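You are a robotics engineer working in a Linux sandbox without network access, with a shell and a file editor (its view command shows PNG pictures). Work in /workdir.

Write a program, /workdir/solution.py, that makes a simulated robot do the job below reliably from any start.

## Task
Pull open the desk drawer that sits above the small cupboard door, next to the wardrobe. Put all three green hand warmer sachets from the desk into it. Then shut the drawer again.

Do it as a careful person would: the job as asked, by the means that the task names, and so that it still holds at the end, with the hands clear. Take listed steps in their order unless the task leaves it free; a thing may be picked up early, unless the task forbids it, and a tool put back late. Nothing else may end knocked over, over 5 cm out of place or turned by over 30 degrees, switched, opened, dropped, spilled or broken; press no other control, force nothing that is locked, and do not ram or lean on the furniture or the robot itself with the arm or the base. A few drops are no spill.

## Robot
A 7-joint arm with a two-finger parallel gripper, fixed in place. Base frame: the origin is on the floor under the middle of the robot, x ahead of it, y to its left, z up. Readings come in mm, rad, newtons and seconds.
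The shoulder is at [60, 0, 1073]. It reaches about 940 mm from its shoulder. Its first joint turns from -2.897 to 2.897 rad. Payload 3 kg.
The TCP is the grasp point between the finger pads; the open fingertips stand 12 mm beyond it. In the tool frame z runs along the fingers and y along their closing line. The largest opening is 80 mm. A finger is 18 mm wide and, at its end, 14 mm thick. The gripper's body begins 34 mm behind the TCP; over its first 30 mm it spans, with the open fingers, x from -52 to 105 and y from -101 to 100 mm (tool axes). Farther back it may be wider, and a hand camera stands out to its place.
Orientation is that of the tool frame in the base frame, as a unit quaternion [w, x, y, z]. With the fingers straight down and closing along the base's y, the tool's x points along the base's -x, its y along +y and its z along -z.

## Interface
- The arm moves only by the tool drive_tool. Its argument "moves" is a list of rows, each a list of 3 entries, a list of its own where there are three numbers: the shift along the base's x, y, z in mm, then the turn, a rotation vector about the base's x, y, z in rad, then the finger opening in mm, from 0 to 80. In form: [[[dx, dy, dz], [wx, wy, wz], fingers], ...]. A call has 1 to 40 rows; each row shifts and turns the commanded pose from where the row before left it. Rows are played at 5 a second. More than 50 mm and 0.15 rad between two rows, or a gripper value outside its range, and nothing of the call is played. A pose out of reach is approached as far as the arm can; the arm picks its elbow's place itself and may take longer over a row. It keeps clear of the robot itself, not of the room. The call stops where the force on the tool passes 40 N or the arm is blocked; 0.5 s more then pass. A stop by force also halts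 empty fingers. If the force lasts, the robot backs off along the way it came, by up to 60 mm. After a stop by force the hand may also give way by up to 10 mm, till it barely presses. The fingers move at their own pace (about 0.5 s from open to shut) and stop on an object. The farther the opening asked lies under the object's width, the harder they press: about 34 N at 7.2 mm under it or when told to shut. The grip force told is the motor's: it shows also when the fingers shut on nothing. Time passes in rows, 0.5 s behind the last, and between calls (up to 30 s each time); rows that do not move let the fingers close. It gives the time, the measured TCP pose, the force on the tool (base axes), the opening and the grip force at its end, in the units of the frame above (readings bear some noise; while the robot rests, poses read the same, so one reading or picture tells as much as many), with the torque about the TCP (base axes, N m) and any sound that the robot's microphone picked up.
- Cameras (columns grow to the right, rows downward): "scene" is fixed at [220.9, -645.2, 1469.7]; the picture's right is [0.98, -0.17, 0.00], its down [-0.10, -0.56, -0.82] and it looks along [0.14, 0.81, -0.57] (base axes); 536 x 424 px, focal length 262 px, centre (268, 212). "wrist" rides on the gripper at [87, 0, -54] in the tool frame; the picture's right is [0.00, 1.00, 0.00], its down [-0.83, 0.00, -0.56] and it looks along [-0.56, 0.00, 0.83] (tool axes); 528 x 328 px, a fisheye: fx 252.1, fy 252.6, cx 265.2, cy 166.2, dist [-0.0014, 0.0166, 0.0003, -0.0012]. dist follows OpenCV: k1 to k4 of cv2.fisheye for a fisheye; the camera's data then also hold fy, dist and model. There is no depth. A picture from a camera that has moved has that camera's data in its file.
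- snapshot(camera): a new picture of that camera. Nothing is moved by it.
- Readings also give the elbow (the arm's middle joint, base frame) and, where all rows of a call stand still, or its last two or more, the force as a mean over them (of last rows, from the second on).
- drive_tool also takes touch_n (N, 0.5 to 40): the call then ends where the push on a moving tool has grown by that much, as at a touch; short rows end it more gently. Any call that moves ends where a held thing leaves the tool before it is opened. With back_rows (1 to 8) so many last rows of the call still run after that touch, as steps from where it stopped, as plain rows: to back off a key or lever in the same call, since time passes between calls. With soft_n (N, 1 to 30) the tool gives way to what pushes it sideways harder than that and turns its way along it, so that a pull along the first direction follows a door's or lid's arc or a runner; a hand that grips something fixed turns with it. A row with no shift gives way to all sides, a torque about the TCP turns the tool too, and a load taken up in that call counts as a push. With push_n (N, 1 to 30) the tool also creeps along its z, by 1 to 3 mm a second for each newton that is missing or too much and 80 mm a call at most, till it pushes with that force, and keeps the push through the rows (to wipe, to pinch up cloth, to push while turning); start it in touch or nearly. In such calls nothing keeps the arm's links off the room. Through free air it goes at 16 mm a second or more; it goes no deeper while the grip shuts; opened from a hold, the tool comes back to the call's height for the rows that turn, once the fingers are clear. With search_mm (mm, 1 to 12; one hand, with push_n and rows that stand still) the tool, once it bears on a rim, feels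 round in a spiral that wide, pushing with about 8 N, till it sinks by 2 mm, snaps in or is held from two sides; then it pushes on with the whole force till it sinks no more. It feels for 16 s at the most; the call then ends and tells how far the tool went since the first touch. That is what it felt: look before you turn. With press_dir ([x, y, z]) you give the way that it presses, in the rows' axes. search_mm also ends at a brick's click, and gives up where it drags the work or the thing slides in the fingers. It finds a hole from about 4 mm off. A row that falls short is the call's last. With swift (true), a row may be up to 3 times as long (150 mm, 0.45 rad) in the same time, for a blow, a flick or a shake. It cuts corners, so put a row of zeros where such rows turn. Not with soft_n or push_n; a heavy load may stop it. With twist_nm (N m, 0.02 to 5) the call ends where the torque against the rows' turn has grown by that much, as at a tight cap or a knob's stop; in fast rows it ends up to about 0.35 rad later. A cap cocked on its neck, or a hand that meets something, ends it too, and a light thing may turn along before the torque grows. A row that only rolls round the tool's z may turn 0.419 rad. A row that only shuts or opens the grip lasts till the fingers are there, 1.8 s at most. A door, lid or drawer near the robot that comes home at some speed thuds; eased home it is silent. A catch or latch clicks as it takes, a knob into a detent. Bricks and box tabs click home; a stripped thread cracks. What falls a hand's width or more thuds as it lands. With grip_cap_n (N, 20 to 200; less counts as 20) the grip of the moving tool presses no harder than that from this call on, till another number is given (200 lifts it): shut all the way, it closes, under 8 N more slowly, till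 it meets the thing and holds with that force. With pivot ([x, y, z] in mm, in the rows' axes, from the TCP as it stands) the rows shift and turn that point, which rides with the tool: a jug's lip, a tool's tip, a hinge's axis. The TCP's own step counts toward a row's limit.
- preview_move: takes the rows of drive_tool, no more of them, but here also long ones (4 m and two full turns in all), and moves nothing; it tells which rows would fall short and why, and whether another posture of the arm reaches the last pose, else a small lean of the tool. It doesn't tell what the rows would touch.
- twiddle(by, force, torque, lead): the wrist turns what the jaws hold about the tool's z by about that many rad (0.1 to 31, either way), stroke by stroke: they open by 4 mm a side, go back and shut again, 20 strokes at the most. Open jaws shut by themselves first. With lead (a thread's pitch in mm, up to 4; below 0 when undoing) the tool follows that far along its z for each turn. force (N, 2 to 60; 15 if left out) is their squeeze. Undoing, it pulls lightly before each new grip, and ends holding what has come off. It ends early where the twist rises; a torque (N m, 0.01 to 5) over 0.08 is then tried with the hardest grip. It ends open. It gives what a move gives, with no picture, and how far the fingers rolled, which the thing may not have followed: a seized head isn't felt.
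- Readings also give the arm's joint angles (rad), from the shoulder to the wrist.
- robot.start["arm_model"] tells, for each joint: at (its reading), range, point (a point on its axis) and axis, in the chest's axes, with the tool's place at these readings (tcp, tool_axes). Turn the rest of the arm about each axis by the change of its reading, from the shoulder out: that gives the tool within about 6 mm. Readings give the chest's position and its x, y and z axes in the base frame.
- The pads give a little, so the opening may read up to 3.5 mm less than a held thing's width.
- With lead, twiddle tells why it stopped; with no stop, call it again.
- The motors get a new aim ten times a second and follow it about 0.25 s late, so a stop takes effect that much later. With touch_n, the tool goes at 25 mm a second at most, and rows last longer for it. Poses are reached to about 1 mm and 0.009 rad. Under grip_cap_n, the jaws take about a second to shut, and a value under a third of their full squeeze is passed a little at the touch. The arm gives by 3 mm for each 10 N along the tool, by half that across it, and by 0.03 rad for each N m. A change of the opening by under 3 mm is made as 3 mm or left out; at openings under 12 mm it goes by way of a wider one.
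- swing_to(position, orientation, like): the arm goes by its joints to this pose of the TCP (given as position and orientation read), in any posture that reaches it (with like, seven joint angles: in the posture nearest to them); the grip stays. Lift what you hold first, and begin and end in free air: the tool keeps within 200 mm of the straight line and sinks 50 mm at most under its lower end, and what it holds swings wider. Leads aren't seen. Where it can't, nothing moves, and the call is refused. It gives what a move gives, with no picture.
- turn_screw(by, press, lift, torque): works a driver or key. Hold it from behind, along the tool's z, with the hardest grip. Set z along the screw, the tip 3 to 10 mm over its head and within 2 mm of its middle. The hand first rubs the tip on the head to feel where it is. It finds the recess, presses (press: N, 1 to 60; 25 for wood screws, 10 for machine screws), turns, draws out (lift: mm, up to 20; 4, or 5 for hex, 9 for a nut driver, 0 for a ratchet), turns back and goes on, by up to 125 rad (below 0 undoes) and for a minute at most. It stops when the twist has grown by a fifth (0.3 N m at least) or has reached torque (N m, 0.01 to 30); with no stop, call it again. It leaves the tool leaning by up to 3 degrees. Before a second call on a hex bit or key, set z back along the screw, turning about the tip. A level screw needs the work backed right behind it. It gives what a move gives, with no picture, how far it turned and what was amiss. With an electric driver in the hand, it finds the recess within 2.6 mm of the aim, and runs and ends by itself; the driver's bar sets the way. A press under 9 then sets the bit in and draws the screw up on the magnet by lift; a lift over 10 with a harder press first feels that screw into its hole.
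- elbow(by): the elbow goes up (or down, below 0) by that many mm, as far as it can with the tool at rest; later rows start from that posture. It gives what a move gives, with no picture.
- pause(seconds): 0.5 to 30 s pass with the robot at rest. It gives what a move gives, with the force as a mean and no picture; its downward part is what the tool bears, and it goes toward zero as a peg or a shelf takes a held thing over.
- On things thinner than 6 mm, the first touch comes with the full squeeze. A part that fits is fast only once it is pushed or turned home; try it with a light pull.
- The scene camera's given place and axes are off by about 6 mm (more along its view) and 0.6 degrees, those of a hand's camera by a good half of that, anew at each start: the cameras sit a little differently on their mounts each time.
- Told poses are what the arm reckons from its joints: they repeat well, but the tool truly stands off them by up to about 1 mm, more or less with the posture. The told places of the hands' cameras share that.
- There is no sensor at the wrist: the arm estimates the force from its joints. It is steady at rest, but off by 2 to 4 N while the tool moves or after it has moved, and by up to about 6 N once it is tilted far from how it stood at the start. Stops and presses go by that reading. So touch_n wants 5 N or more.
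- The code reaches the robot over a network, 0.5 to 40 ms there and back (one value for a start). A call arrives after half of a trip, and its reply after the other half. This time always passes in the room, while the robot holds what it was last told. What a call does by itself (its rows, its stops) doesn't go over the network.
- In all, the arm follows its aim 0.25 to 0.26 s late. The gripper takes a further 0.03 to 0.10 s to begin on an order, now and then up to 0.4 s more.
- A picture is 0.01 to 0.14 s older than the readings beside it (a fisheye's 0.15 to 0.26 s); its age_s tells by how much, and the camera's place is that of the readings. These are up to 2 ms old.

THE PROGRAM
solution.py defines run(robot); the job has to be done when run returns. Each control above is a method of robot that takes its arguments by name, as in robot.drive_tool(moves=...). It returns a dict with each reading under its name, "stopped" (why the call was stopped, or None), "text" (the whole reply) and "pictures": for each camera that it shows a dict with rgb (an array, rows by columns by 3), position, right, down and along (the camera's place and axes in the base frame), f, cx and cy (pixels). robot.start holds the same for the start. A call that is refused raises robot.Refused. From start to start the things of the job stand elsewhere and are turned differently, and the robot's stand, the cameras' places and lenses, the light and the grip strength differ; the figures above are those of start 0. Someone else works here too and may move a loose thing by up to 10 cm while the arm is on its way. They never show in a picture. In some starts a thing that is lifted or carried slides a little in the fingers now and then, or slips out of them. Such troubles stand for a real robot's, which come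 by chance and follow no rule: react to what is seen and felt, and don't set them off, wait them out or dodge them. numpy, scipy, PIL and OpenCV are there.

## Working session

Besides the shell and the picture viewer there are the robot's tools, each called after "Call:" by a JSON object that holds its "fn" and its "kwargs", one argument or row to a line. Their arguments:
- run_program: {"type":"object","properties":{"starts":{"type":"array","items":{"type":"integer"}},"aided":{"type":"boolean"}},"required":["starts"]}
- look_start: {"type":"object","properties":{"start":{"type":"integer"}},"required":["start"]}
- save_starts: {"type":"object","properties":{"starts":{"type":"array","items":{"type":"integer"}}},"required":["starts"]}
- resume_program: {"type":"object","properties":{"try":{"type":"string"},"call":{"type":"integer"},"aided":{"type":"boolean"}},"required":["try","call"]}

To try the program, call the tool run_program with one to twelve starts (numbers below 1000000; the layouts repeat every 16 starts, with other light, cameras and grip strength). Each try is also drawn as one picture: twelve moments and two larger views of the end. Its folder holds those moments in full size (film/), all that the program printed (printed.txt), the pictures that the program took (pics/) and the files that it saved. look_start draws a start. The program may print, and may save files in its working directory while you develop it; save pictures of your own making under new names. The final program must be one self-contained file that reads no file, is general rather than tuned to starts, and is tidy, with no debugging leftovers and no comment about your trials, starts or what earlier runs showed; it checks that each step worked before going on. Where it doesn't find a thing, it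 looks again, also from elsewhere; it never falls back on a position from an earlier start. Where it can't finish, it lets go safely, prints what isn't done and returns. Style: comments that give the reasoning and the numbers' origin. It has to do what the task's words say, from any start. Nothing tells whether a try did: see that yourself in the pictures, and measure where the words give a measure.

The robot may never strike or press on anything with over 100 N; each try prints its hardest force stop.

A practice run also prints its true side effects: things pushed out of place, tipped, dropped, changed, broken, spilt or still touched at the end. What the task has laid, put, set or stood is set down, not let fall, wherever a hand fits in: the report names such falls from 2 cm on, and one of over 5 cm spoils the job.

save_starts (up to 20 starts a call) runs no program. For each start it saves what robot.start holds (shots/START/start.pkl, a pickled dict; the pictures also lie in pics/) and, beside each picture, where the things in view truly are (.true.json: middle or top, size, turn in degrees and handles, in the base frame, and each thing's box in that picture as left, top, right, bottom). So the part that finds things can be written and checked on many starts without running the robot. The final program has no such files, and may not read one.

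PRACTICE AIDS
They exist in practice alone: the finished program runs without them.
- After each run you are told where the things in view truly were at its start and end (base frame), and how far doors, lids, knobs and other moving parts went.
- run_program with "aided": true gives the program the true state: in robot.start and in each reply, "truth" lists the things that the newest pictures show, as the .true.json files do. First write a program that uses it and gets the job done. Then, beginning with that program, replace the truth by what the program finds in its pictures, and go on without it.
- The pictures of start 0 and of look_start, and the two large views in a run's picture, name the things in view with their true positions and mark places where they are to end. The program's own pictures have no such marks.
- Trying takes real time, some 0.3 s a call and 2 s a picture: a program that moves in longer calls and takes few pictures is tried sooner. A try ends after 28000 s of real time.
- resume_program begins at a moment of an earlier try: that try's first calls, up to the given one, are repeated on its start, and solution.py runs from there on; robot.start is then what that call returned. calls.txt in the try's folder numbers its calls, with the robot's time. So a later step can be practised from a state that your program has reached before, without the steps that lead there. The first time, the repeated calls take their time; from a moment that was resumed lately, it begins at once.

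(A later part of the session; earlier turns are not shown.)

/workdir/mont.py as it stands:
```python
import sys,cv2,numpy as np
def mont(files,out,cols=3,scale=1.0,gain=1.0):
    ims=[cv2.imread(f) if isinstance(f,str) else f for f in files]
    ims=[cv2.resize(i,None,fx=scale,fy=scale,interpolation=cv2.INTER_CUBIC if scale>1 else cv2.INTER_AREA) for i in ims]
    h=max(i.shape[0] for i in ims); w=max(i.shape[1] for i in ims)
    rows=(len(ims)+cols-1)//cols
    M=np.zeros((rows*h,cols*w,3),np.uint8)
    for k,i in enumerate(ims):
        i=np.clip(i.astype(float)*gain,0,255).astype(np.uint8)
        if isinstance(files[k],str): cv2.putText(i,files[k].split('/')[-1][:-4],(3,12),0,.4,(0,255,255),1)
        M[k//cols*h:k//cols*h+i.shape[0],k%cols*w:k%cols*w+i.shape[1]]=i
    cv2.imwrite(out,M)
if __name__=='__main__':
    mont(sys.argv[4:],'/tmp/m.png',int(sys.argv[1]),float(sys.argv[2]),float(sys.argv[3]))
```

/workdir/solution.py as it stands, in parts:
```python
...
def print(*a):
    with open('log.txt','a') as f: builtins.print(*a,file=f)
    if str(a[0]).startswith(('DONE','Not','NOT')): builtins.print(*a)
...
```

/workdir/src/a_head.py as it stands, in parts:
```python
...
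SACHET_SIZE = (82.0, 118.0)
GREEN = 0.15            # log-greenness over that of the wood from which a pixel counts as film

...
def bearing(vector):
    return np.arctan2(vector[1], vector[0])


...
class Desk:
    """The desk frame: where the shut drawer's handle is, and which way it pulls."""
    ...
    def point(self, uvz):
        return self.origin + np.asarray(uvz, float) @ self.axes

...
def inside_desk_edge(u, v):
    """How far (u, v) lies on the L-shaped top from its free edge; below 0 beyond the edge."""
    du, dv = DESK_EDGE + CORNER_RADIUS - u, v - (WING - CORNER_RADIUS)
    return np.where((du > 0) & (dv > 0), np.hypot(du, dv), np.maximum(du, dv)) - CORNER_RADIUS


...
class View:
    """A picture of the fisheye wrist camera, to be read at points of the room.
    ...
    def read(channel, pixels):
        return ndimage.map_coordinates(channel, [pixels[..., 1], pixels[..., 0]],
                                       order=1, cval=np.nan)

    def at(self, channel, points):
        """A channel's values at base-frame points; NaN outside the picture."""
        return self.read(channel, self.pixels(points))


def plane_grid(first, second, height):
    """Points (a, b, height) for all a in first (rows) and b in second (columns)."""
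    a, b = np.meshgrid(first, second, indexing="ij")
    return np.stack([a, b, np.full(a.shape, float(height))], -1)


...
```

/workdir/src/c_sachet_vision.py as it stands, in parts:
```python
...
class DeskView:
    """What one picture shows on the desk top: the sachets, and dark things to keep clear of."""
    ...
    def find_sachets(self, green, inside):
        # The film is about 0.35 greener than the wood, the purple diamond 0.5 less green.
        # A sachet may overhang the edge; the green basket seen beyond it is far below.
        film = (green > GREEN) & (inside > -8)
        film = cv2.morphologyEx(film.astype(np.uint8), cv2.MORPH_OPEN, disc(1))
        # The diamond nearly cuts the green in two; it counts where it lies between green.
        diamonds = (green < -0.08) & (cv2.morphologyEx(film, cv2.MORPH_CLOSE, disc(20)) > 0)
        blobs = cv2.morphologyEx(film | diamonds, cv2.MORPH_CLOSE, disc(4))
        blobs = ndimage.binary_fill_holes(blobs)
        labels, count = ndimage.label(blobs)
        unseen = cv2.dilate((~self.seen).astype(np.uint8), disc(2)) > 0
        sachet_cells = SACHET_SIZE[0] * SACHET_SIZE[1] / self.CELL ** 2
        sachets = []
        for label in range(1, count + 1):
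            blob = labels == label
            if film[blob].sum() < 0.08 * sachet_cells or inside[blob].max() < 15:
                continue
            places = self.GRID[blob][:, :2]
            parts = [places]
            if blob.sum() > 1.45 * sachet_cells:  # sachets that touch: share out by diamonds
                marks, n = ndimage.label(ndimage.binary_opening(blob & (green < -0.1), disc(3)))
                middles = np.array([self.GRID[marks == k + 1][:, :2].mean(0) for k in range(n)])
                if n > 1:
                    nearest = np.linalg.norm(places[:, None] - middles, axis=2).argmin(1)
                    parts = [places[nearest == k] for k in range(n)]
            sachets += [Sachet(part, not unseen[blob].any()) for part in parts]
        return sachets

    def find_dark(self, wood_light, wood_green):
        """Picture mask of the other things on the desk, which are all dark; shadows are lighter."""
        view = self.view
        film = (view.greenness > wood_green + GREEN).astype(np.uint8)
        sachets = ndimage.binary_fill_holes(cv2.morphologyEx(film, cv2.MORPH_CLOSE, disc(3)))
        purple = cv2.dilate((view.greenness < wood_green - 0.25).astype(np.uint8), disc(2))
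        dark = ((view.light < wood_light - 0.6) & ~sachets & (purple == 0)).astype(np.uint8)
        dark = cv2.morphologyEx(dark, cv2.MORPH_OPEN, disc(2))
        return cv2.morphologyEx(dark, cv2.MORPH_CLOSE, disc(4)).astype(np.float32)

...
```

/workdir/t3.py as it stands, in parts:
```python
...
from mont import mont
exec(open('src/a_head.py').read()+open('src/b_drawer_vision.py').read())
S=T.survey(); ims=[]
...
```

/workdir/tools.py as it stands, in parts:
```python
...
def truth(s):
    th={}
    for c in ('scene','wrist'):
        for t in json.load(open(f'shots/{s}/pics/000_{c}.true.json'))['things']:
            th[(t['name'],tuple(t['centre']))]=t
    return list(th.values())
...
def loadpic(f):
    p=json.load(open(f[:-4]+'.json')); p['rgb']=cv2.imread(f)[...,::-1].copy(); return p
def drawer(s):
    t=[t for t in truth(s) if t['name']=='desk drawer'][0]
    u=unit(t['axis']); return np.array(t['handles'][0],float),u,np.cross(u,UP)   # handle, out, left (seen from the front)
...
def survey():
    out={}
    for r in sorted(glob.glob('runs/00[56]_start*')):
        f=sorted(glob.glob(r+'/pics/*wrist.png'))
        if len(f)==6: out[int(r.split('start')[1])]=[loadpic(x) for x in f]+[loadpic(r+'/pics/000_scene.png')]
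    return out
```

View /tmp/m.png

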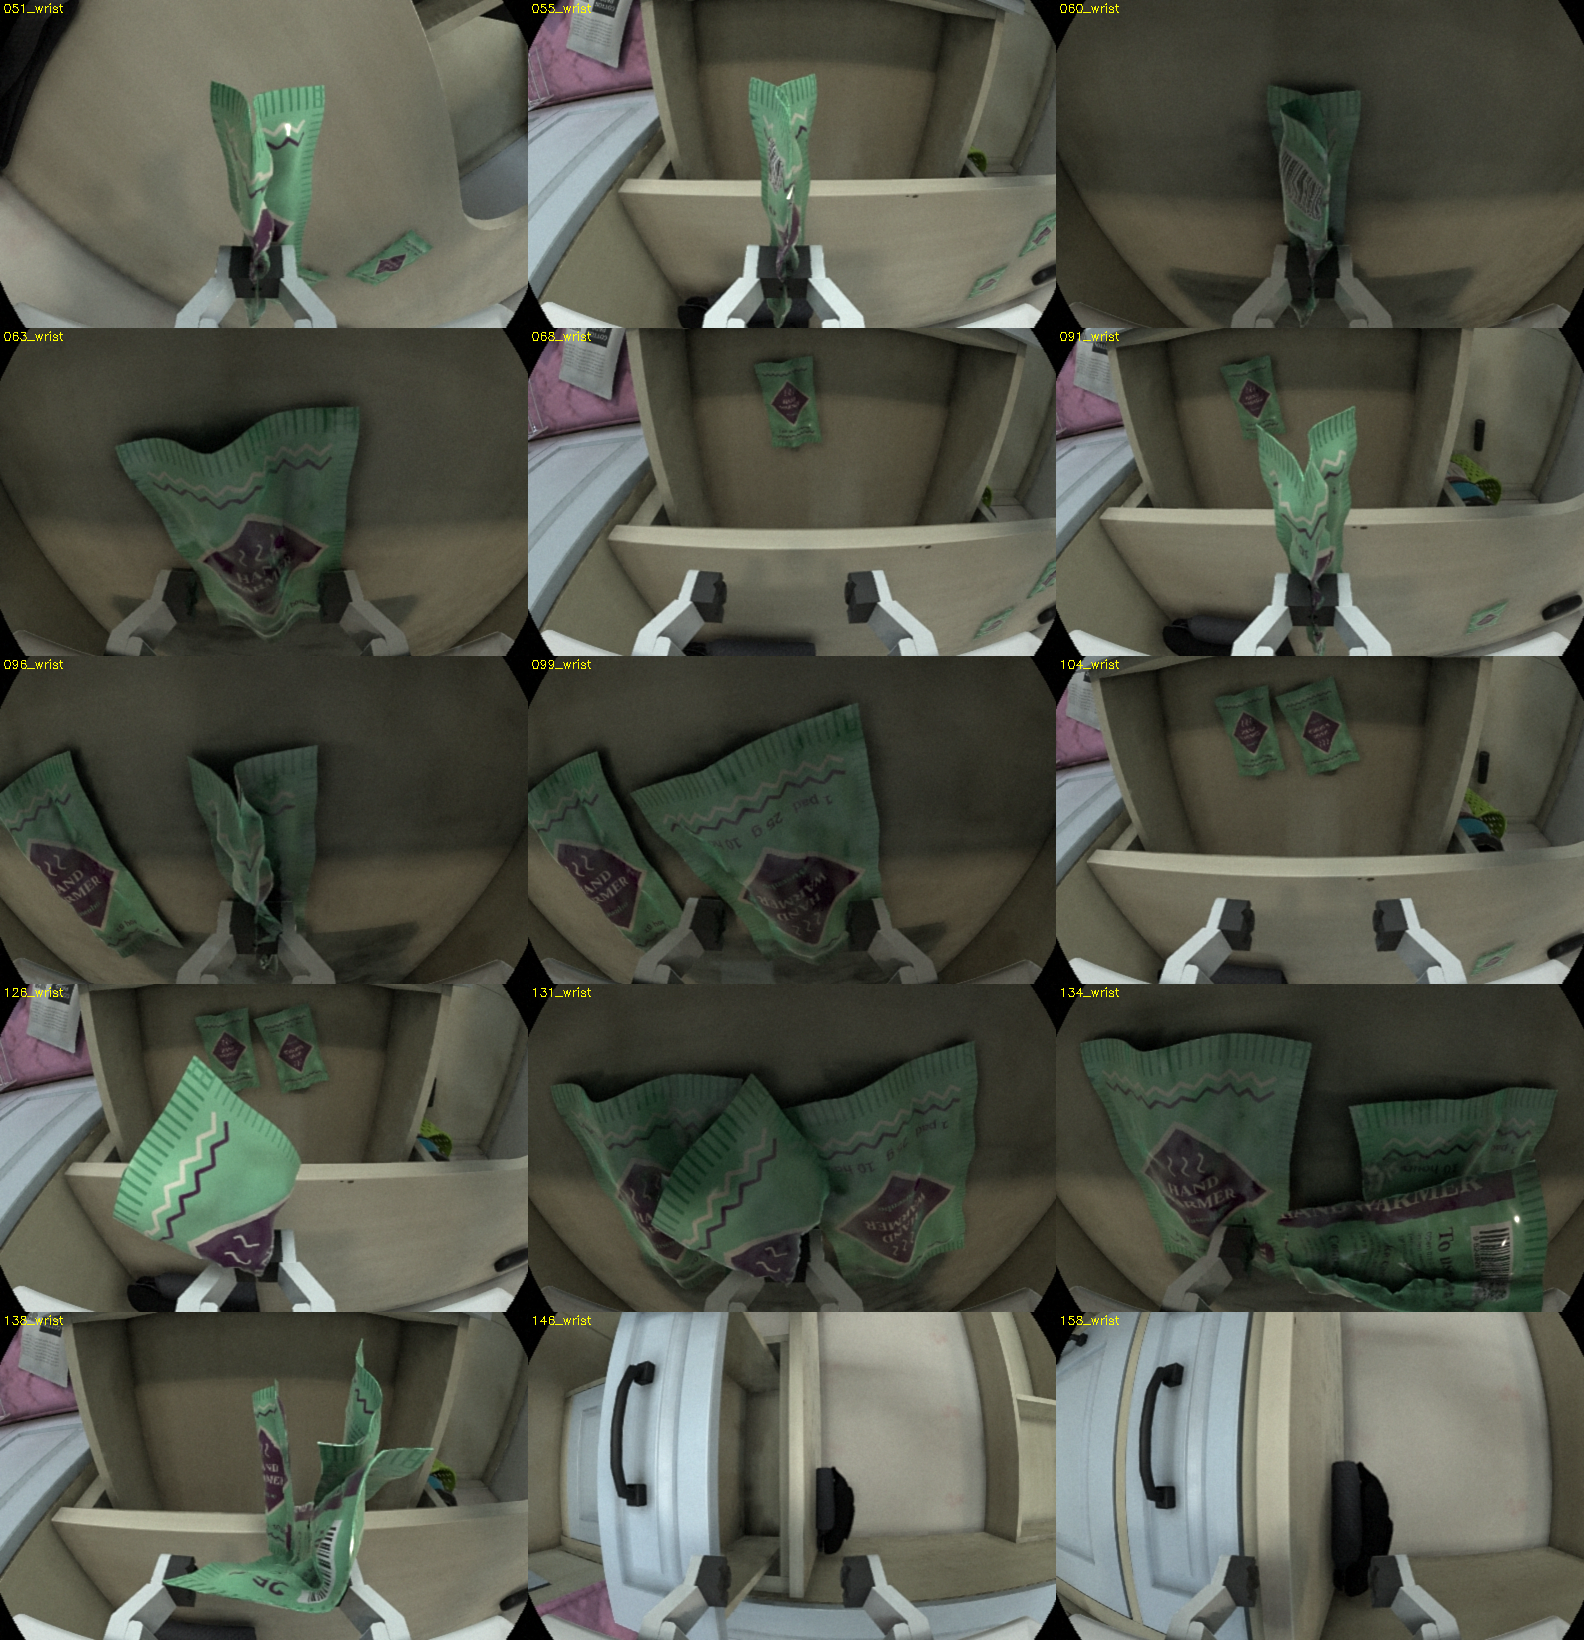

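```bash
cd /workdir && cat exp.py | head -50; python3 - <<'P'
from tools import *
np.set_printoptions(suppress=True,linewidth=200)
for s in range(16):
    h,u,v=drawer(s); h0=h*[1,1,0]
    L=lambda p:np.array([(np.array(p)-h0)@u,(np.array(p)-h0)@v]).round()
    T=truth(s); seen=set(); out=[]
    for t in T:
        if 'warmer' in t['name'] or 'case' in t['name']:
            k=tuple(L(t['centre']))
            if k in seen: continue
            seen.add(k); out.append(t['name'][:4]+str(L(t['centre'])))
    print(s,'sh',L([60,0,0]),*out)
P
```

```text
def run(robot):
    global JOB
    np.set_printoptions(suppress=True, linewidth=200)
    job = JOB = Job(robot); arm=job.arm
    job.find_desk(); desk=job.desk
    arm.visit(job.upright(10,300,1110,-.15)); S=job.look_at_desk()
    S.sort(key=lambda s:-s.centre[0])
    trials=[(0,54,20,8),(45,54,20,8),(90,54,20,8),(30,54,200,8),(0,40,20,6),(45,40,20,6),(0,66,20,8),(45,66,20,8),(25,54,20,5),(90,40,20,5),(60,54,20,12),(0,54,200,8)]
    for k,(ang,op,cap,push) in enumerate(trials):
        s=S[k%3]; arm.opening=op
        for it in range(2):
            base=bearing(s.lengthwise@desk.axes[:2])+np.radians(ang)
            p=min((Pinch(desk,s.centre-8*desk.axes[:2]@level(h),h,0) for h in (base,base+np.pi)),key=lambda p:abs(p.roll+.3))
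            if it==0:
                arm.visit(p.raised(HOVER)); s=min(job.look_at_desk(),key=lambda x:np.linalg.norm(x.centre-s.centre)); S[k%3]=s
        arm.go(p.position+UP*22,p.axes); un=arm.force[2]
        arm.line(p.position-UP*8,p.axes,step=4,touch_n=6)
        pr={"push_n":float(np.clip(push+un,2,16)),"press_dir":[0,0,-1]}
        arm.grip(op,rows=3,**pr); t=arm.reply['t']
        arm.grip(0,rows=3,grip_cap_n=cap,**pr); g0=arm.gap; t=arm.reply['t']-t
        arm.line(arm.position+UP*20,step=7); arm.line(p.position+UP*110,step=20)
        v=arm.look(); cv2.imwrite('x%02d_a.png'%k,v.data['rgb'][...,::-1])
        print('DONE',k,(ang,op,cap,push),'t %.1f'%t,g0,arm.gap,arm.reply['grasp_force'])
        arm.line(p.position+UP*50,step=20); arm.line(p.position+UP*20,step=6); arm.grip(70,rows=3); arm.line(p.position+UP*75,step=12)
        v=arm.look(); cv2.imwrite('x%02d_b.png'%k,v.data['rgb'][...,::-1])
        arm.go(p.position+UP*150)
    arm.grip(0); print('DONE empty',arm.gap,arm.reply['grasp_force']); arm.grip(80)
0 sh [445. 109.] hand[-99. 188.] hand[-112.  663.] hand[-371.  385.]
1 sh [546. 209.] hand[-83.  40.] hand[-64. 426.] hand[-334.  139.]
2 sh [328. 252.] hand[-69. 103.] hand[-180.  333.] hand[-350.  239.]
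3 sh [528. 302.] hand[-87.  48.] hand[-226.  487.] hand[-357.  307.]
4 sh [546. 209.] hand[-264.   90.] hand[-82. 645.] hand[-187.  460.]
5 sh [328. 251.] hand[-170.  151.] hand[-143.  438.] hand[-300.  383.]
6 sh [595. 294.] hand[-89.  37.] hand[-151.  390.] hand[-304.  321.]
7 sh [528. 302.] hand[-159.  272.] hand[-212.  458.] hand[-319.  169.]
8 sh [528. 302.] hand[-96. 140.] hand[-223.  440.] hand[-291.  152.]
9 sh [546. 294.] hand[-166.  377.] hand[-98. 587.] hand[-330.  453.]
10 sh [546. 209.] hand[-250.   37.] hand[-69. 327.] hand[-339.  235.]
11 sh [478. 201.] hand[-94. 138.] hand[-53. 315.] hand[-209.  520.]
12 sh [528. 302.] hand[-79. 206.] hand[-148.  395.] hand[-249.  128.]
13 sh [346. 209.] hand[-147.  185.] hand[-214.  479.] hand[-437.  286.]
14 sh [528. 302.] hand[-111.  134.] hand[-62. 564.] hand[-208.  279.]
15 sh [328. 251.] hand[-104.   94.] hand[-148.  395.] hand[-393.  112.] glas[-342.  439.]
```

```bash
cd /workdir && cat src/[a-d]_*.py > /tmp/lib.py && cat > t5.py <<'P'
import runpy,sys; from tools import *; import mont
G=runpy.run_path('/tmp/lib.py'); globals().update(G)
desk=Desk(386.97,-258.44,3.14636)
ims=[]
for n in (55,63,68,91,99,104,126,134,138):
    p=loadpic('runs/007_start5/pics/%03d_wrist.png'%n); v=View(p)
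    g=v.greenness-np.median(v.greenness)
    r,c=int(p['cy']),int(p['cx'])
    box=g[r+62:r+130,c-130:c+130]
    floor=desk.point(plane_grid(np.arange(-130,174,2.),np.arange(-172,172,2.),586))
    f=v.at(v.greenness,floor); f=f-np.nanmedian(f)
    print(n,'stuck %.3f'%(box>GREEN).mean(),'cover',[(np.nansum(f>t)*4/(82*118)).round(2) for t in (.1,.15,.2)], np.nanquantile(f,[.01,.5,.9,.97]).round(2))
    ims.append(cv2.cvtColor(np.clip(g*300+100,0,255).astype(np.uint8),cv2.COLOR_GRAY2BGR))
mont.mont(ims,'/tmp/m.png',3,0.7)
import glob
for f in sorted(glob.glob('runs/008_start5/x*_b.png')):
    p['rgb']=cv2.imread(f)[...,::-1]; v=View(p); g=v.greenness-np.median(v.greenness); print('%.3f'%(g[r+62:r+130,c-130:c+130]>GREEN).mean(),end=' ')
P
python3 t5.py
```

```text
55 stuck 0.003 cover [np.float64(1.28), np.float64(0.99), np.float64(0.33)] [-0.03  0.    0.14  0.2 ]
63 stuck 0.090 cover [np.float64(0.44), np.float64(0.17), np.float64(0.05)] [-0.1   0.    0.03  0.14]
68 stuck 0.000 cover [np.float64(0.62), np.float64(0.4), np.float64(0.05)] [-0.17 -0.    0.02  0.16]
91 stuck 0.008 cover [np.float64(2.39), np.float64(1.75), np.float64(0.32)] [-0.18  0.    0.18  0.2 ]
99 stuck 0.140 cover [np.float64(0.84), np.float64(0.4), np.float64(0.09)] [-0.23  0.    0.11  0.17]
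104 stuck 0.000 cover [np.float64(1.25), np.float64(0.79), np.float64(0.11)] [-0.21  0.    0.12  0.18]
126 stuck 0.096 cover [np.float64(3.6), np.float64(2.89), np.float64(0.8)] [-0.23  0.    0.2   0.23]
134 stuck 0.392 cover [np.float64(2.43), np.float64(1.64), np.float64(0.97)] [-0.19 -0.    0.22  0.25]
138 stuck 0.339 cover [np.float64(1.44), np.float64(1.04), np.float64(0.54)] [-0.32  0.    0.15  0.23]
0.061 0.000 0.035 0.000 0.005 0.000 0.018 0.004 0.000 0.000 0.000 0.004 
```

```bash
cd /workdir && cat > t5.py <<'P'
import runpy,sys; from tools import *; import mont
G=runpy.run_path('/tmp/lib.py'); globals().update(G)
desk=Desk(386.97,-258.44,3.14636)
ims=[]
for n in (55,63,68,91,99,104,126,134,138):
    p=loadpic('runs/007_start5/pics/%03d_wrist.png'%n); v=View(p)
    gr=v.greenness+v.blueness/2
    g=gr-np.median(gr)
    r,c=int(p['cy']),int(p['cx'])
    box=g[r+62:r+130,c-130:c+130]
    floor=desk.point(plane_grid(np.arange(-130,174,2.),np.arange(-172,172,2.),586))
    f=v.at(gr,floor); f=f-np.nanmedian(f)
    print(n,'stuck %.3f'%(box>.25).mean(),'cover',[float((np.nansum(f>t)*4/(82*118)).round(2)) for t in (.1,.15,.2,.25)], np.nanquantile(f,[.01,.5,.9,.97]).round(2))
    ims.append(cv2.cvtColor(np.clip(g*300+80,0,255).astype(np.uint8),cv2.COLOR_GRAY2BGR))
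    g=v.greenness-np.median(v.greenness);ims.append(cv2.cvtColor(np.clip(g*300+80,0,255).astype(np.uint8),cv2.COLOR_GRAY2BGR))
mont.mont(ims[2:6]+ims[8:12]+ims[14:],'/tmp/m.png',4,0.6)
for s,P in survey().items():
    h,u,_=drawer(s%16); d=Desk(h[0],h[1],bearing(u))
    for p in P[3:5]:
        v=View(p); D=DeskView(v,d)
        if not D.sachets: continue
        top=D.seen&(inside_desk_edge(D.GRID[...,0],D.GRID[...,1])>15)
        g=v.at(v.greenness,d.point(D.GRID))[top]; g-=np.median(g)
        print(s,'film',np.median(g[g>.1]).round(2),'wood q',np.quantile(g[g<.1],[.99,.999]).round(2),end=' | ')
    print()
P
python3 t5.py
```

```text
55 stuck 0.003 cover [1.55, 1.43, 1.3, 1.13] [-0.04  0.    0.27  0.37]
63 stuck 0.053 cover [0.63, 0.51, 0.36, 0.15] [-0.07  0.    0.07  0.24]
68 stuck 0.000 cover [0.71, 0.65, 0.58, 0.43] [-0.13  0.    0.04  0.28]
91 stuck 0.012 cover [2.72, 2.55, 2.33, 1.95] [-0.15  0.    0.32  0.36]
99 stuck 0.046 cover [1.12, 0.92, 0.72, 0.26] [-0.23  0.    0.2   0.26]
104 stuck 0.000 cover [1.46, 1.34, 1.17, 0.84] [-0.18  0.    0.22  0.3 ]
126 stuck 0.099 cover [4.01, 3.82, 3.5, 3.01] [-0.21  0.    0.36  0.41]
134 stuck 0.273 cover [2.83, 2.55, 1.96, 1.34] [-0.18  0.    0.32  0.38]
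138 stuck 0.354 cover [1.89, 1.72, 1.54, 1.29] [-0.26  0.    0.29  0.4 ]
16 film nan wood q [0.02 0.04] | 16 film 0.17 wood q [0.04 0.09] | 
18 film 0.14 wood q [0.03 0.09] | 18 film 0.17 wood q [0.03 0.09] | 
21 film 0.14 wood q [0.09 0.1 ] | 21 film 0.17 wood q [0.05 0.09] | 
22 film 0.16 wood q [0.08 0.1 ] | 22 film 0.18 wood q [0.04 0.09] | 
25 film 0.14 wood q [0.08 0.1 ] | 25 film 0.16 wood q [0.05 0.09] | 
26 film 0.16 wood q [0.07 0.1 ] | 26 film 0.17 wood q [0.03 0.09] | 
27 film 0.13 wood q [0.09 0.1 ] | 27 film 0.17 wood q [0.04 0.09] | 
17 film 0.16 wood q [0.08 0.1 ] | 17 film 0.18 wood q [0.04 0.09] | 
19 film 0.16 wood q [0.08 0.1 ] | 19 film 0.18 wood q [0.03 0.09] | 
29 film 0.14 wood q [0.08 0.1 ] | 29 film 0.17 wood q [0.04 0.09] | 
numpy/_core/fromnumeric.py:3860: RuntimeWarning: Mean of empty slice.
  return _methods._mean(a, axis=axis, dtype=dtype,
numpy/_core/_methods.py:144: RuntimeWarning: invalid value encountered in divide
  ret = ret.dtype.type(ret / rcount)
```

View /tmp/m.png

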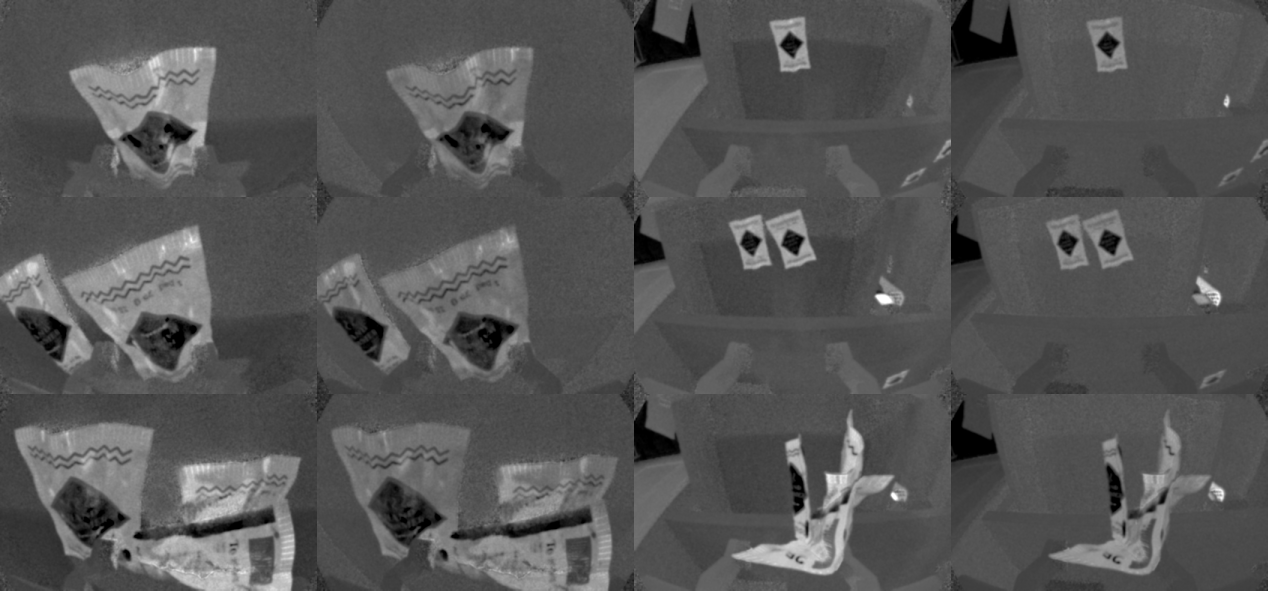

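```bash
cd /workdir && cat t4.py | head -40; cat > t6.py <<'P'
import runpy,sys; from tools import *; import mont
G=runpy.run_path('/tmp/lib.py'); globals().update(G)
ims=[]
for s,P in survey().items():
    h,u,_=drawer(s%16); d=Desk(h[0],h[1],bearing(u))
    for p in P[4:5]:
        v=View(p); D=DeskView(v,d)
        top=D.seen&(inside_desk_edge(D.GRID[...,0],D.GRID[...,1])>15)
        g=v.at(v.greenness,d.point(D.GRID)); g=g-np.median(g[top])
        print(s,np.histogram(g[top],[-1,-.3,-.2,-.1,-.06,-.03,.03,.06,.09,.12,.15,.18,.21,.25,1])[0])
        im=np.zeros(g.shape+(3,),np.uint8); im[top]=60; im[D.seen&(g>.08)]=(0,140,0); im[D.seen&(g>.15)]=(0,255,0); im[D.seen&(g<-.08)]=(200,0,200)
        ims.append(im[:330,:560])
mont.mont(ims,'/tmp/m.png',4,0.65)
P
python3 t6.py
```

```text
import tools as T, time
from mont import mont
exec(''.join(open('src/'+f).read() for f in ('a_head.py','b_drawer_vision.py','c_sachet_vision.py')))
S=T.survey(); ims=[]
for s,P in S.items():
    desk=detect_desk(View(P[3])); print(s,[detect_desk(View(p)) is not None for p in P[:5]],end=' ')
    tr=[(desk.local(t['centre'])[:2],t['yaw']) for t in T.truth(s%16) if 'sachet' in t['name']]
    for k in (4,5):
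        dv=DeskView(View(P[k]),desk); out=[]
        for x in dv.sachets:
            c,y=min(tr,key=lambda t:np.linalg.norm(t[0]-x.centre))
            a=np.degrees(bearing(x.lengthwise@desk.axes[:2]))-y-90
            out.append('%.0f/%.0f%s'%(np.linalg.norm(c-x.centre),(a+90)%180-90,'' if x.whole else '*'))
        print(out,end=' ')
        im=np.clip(P[k]['rgb'][...,::-1]*1.4,0,255).astype(np.uint8).copy()
        im[dv.dark>0,2]=140
        g=np.stack(np.meshgrid(np.arange(528),np.arange(328)),-1); im[hidden_by_hand(dv.view,g),0]//=2
        for x in dv.sachets: cv2.polylines(im,[np.rint(dv.view.pixels(desk.point(np.c_[x.outline[:,0],np.full(len(x.outline),763)]))).astype(np.int32)],True,(0,255,255))
        ims.append(im)
    print()
mont(ims,'/tmp/m.png',5,.6)
16 [    26    336    252   1141   3354 104307    742    493    456    641
    966    888    570      2]
18 [   107    235    413   1374   2588 104327    520    362    388    743
    826    917    593     20]
21 [    28    359    465   1195   3018 102258    819    622    610    864
   1533   1186    583      0]
22 [   199    436    336   1487   2855 102497    754    463    422    649
   1093   1035    999      5]
25 [     0    406    381    635   3837 102180    853    681    624   1097
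   1430   1195    271      0]
26 [    20    437    315    947   3569 104364    500    379    365    637
   1071    930    643      0]
27 [    33    511    622   1629   3085 102262    741    551    526   1064
   1277   1112    724      3]
17 [   222    647    286   1001   3759 102223    670    477    449    718
   1310   1210   1149     28]
19 [   232    296    289   1448   2947 104750    617    395    362    609
    876    917    781     31]
29 [    95    355    338    892   3021 104875    947    412    383    641
    970    911    567     30]
```

View /tmp/m.png

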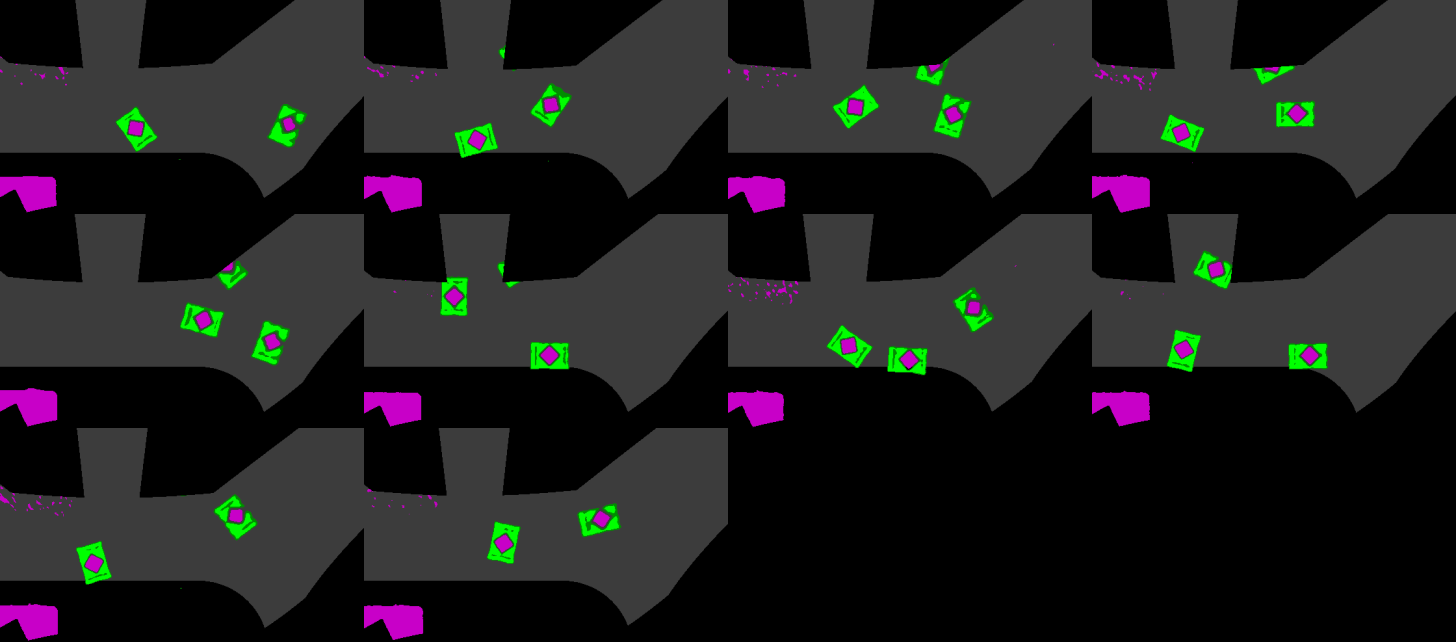

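```bash
cd /workdir && python3 - <<'P'
import re
s=open('src/a_head.py').read()
s=s.replace("GREEN = 0.15            # log-greenness over that of the wood from which a pixel counts as film",
"# In View.greenness the film lies about 0.18 over the wood, its purple diamond 0.25 under it, and\n# the wood varies by 0.04. Half the film's contrast tells them apart.\nGREEN = 0.09")
open('src/a_head.py','w').write(s)
s=open('src/c_sachet_vision.py').read()
s=s.replace("        # The film is about 0.35 greener than the wood, the purple diamond 0.5 less green.\n","")
s=s.replace("(green < -0.08)","(green < -GREEN)").replace("(green < -0.1)","(green < -GREEN)").replace("wood_green - 0.25","wood_green - 2 * GREEN")
open('src/c_sachet_vision.py','w').write(s)
P
python3 t4.py
```

```text
16 [True, True, True, True, True] ['13/6*', '20/1', '10/0'] ['6/0*', '9/0', '4/-0'] 
18 [False, True, True, True, True] ['2/-0*', '2/0', '2/-0'] ['2/-0*', '1/0', '1/-0'] 
21 [True, True, True, True, True] ['9/0*', '3/0', '11/-0'] ['3/-1*', '9/1', '1/0'] 
22 [True, True, True, True, True] ['8/-0*', '5/1', '2/1'] ['1/1*', '1/1', '6/0'] 
25 [False, True, True, True, True] ['8/0*', '9/-1', '8/0'] ['10/-0*', '10/-1', '8/-0'] 
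26 [True, True, True, True, True] ['3/-0*', '3/0*', '6/-1'] ['4/0*', '1/1', '5/-1'] 
27 [True, True, True, True, True] ['7/0', '5/0', '4/1'] ['5/0', '10/1', '7/-1'] 
17 [True, True, True, True, True] ['7/-1*', '3/0', '3/1'] ['10/-1*', '11/-1', '6/-1'] 
19 [True, True, True, True, True] ['5/0*', '3/-1', '1/0'] ['4/-1*', '2/-1', '4/0'] 
29 [True, True, True, True, True] ['2/-2*', '5/0', '4/0'] ['15/-1*', '3/0', '8/0'] 
```

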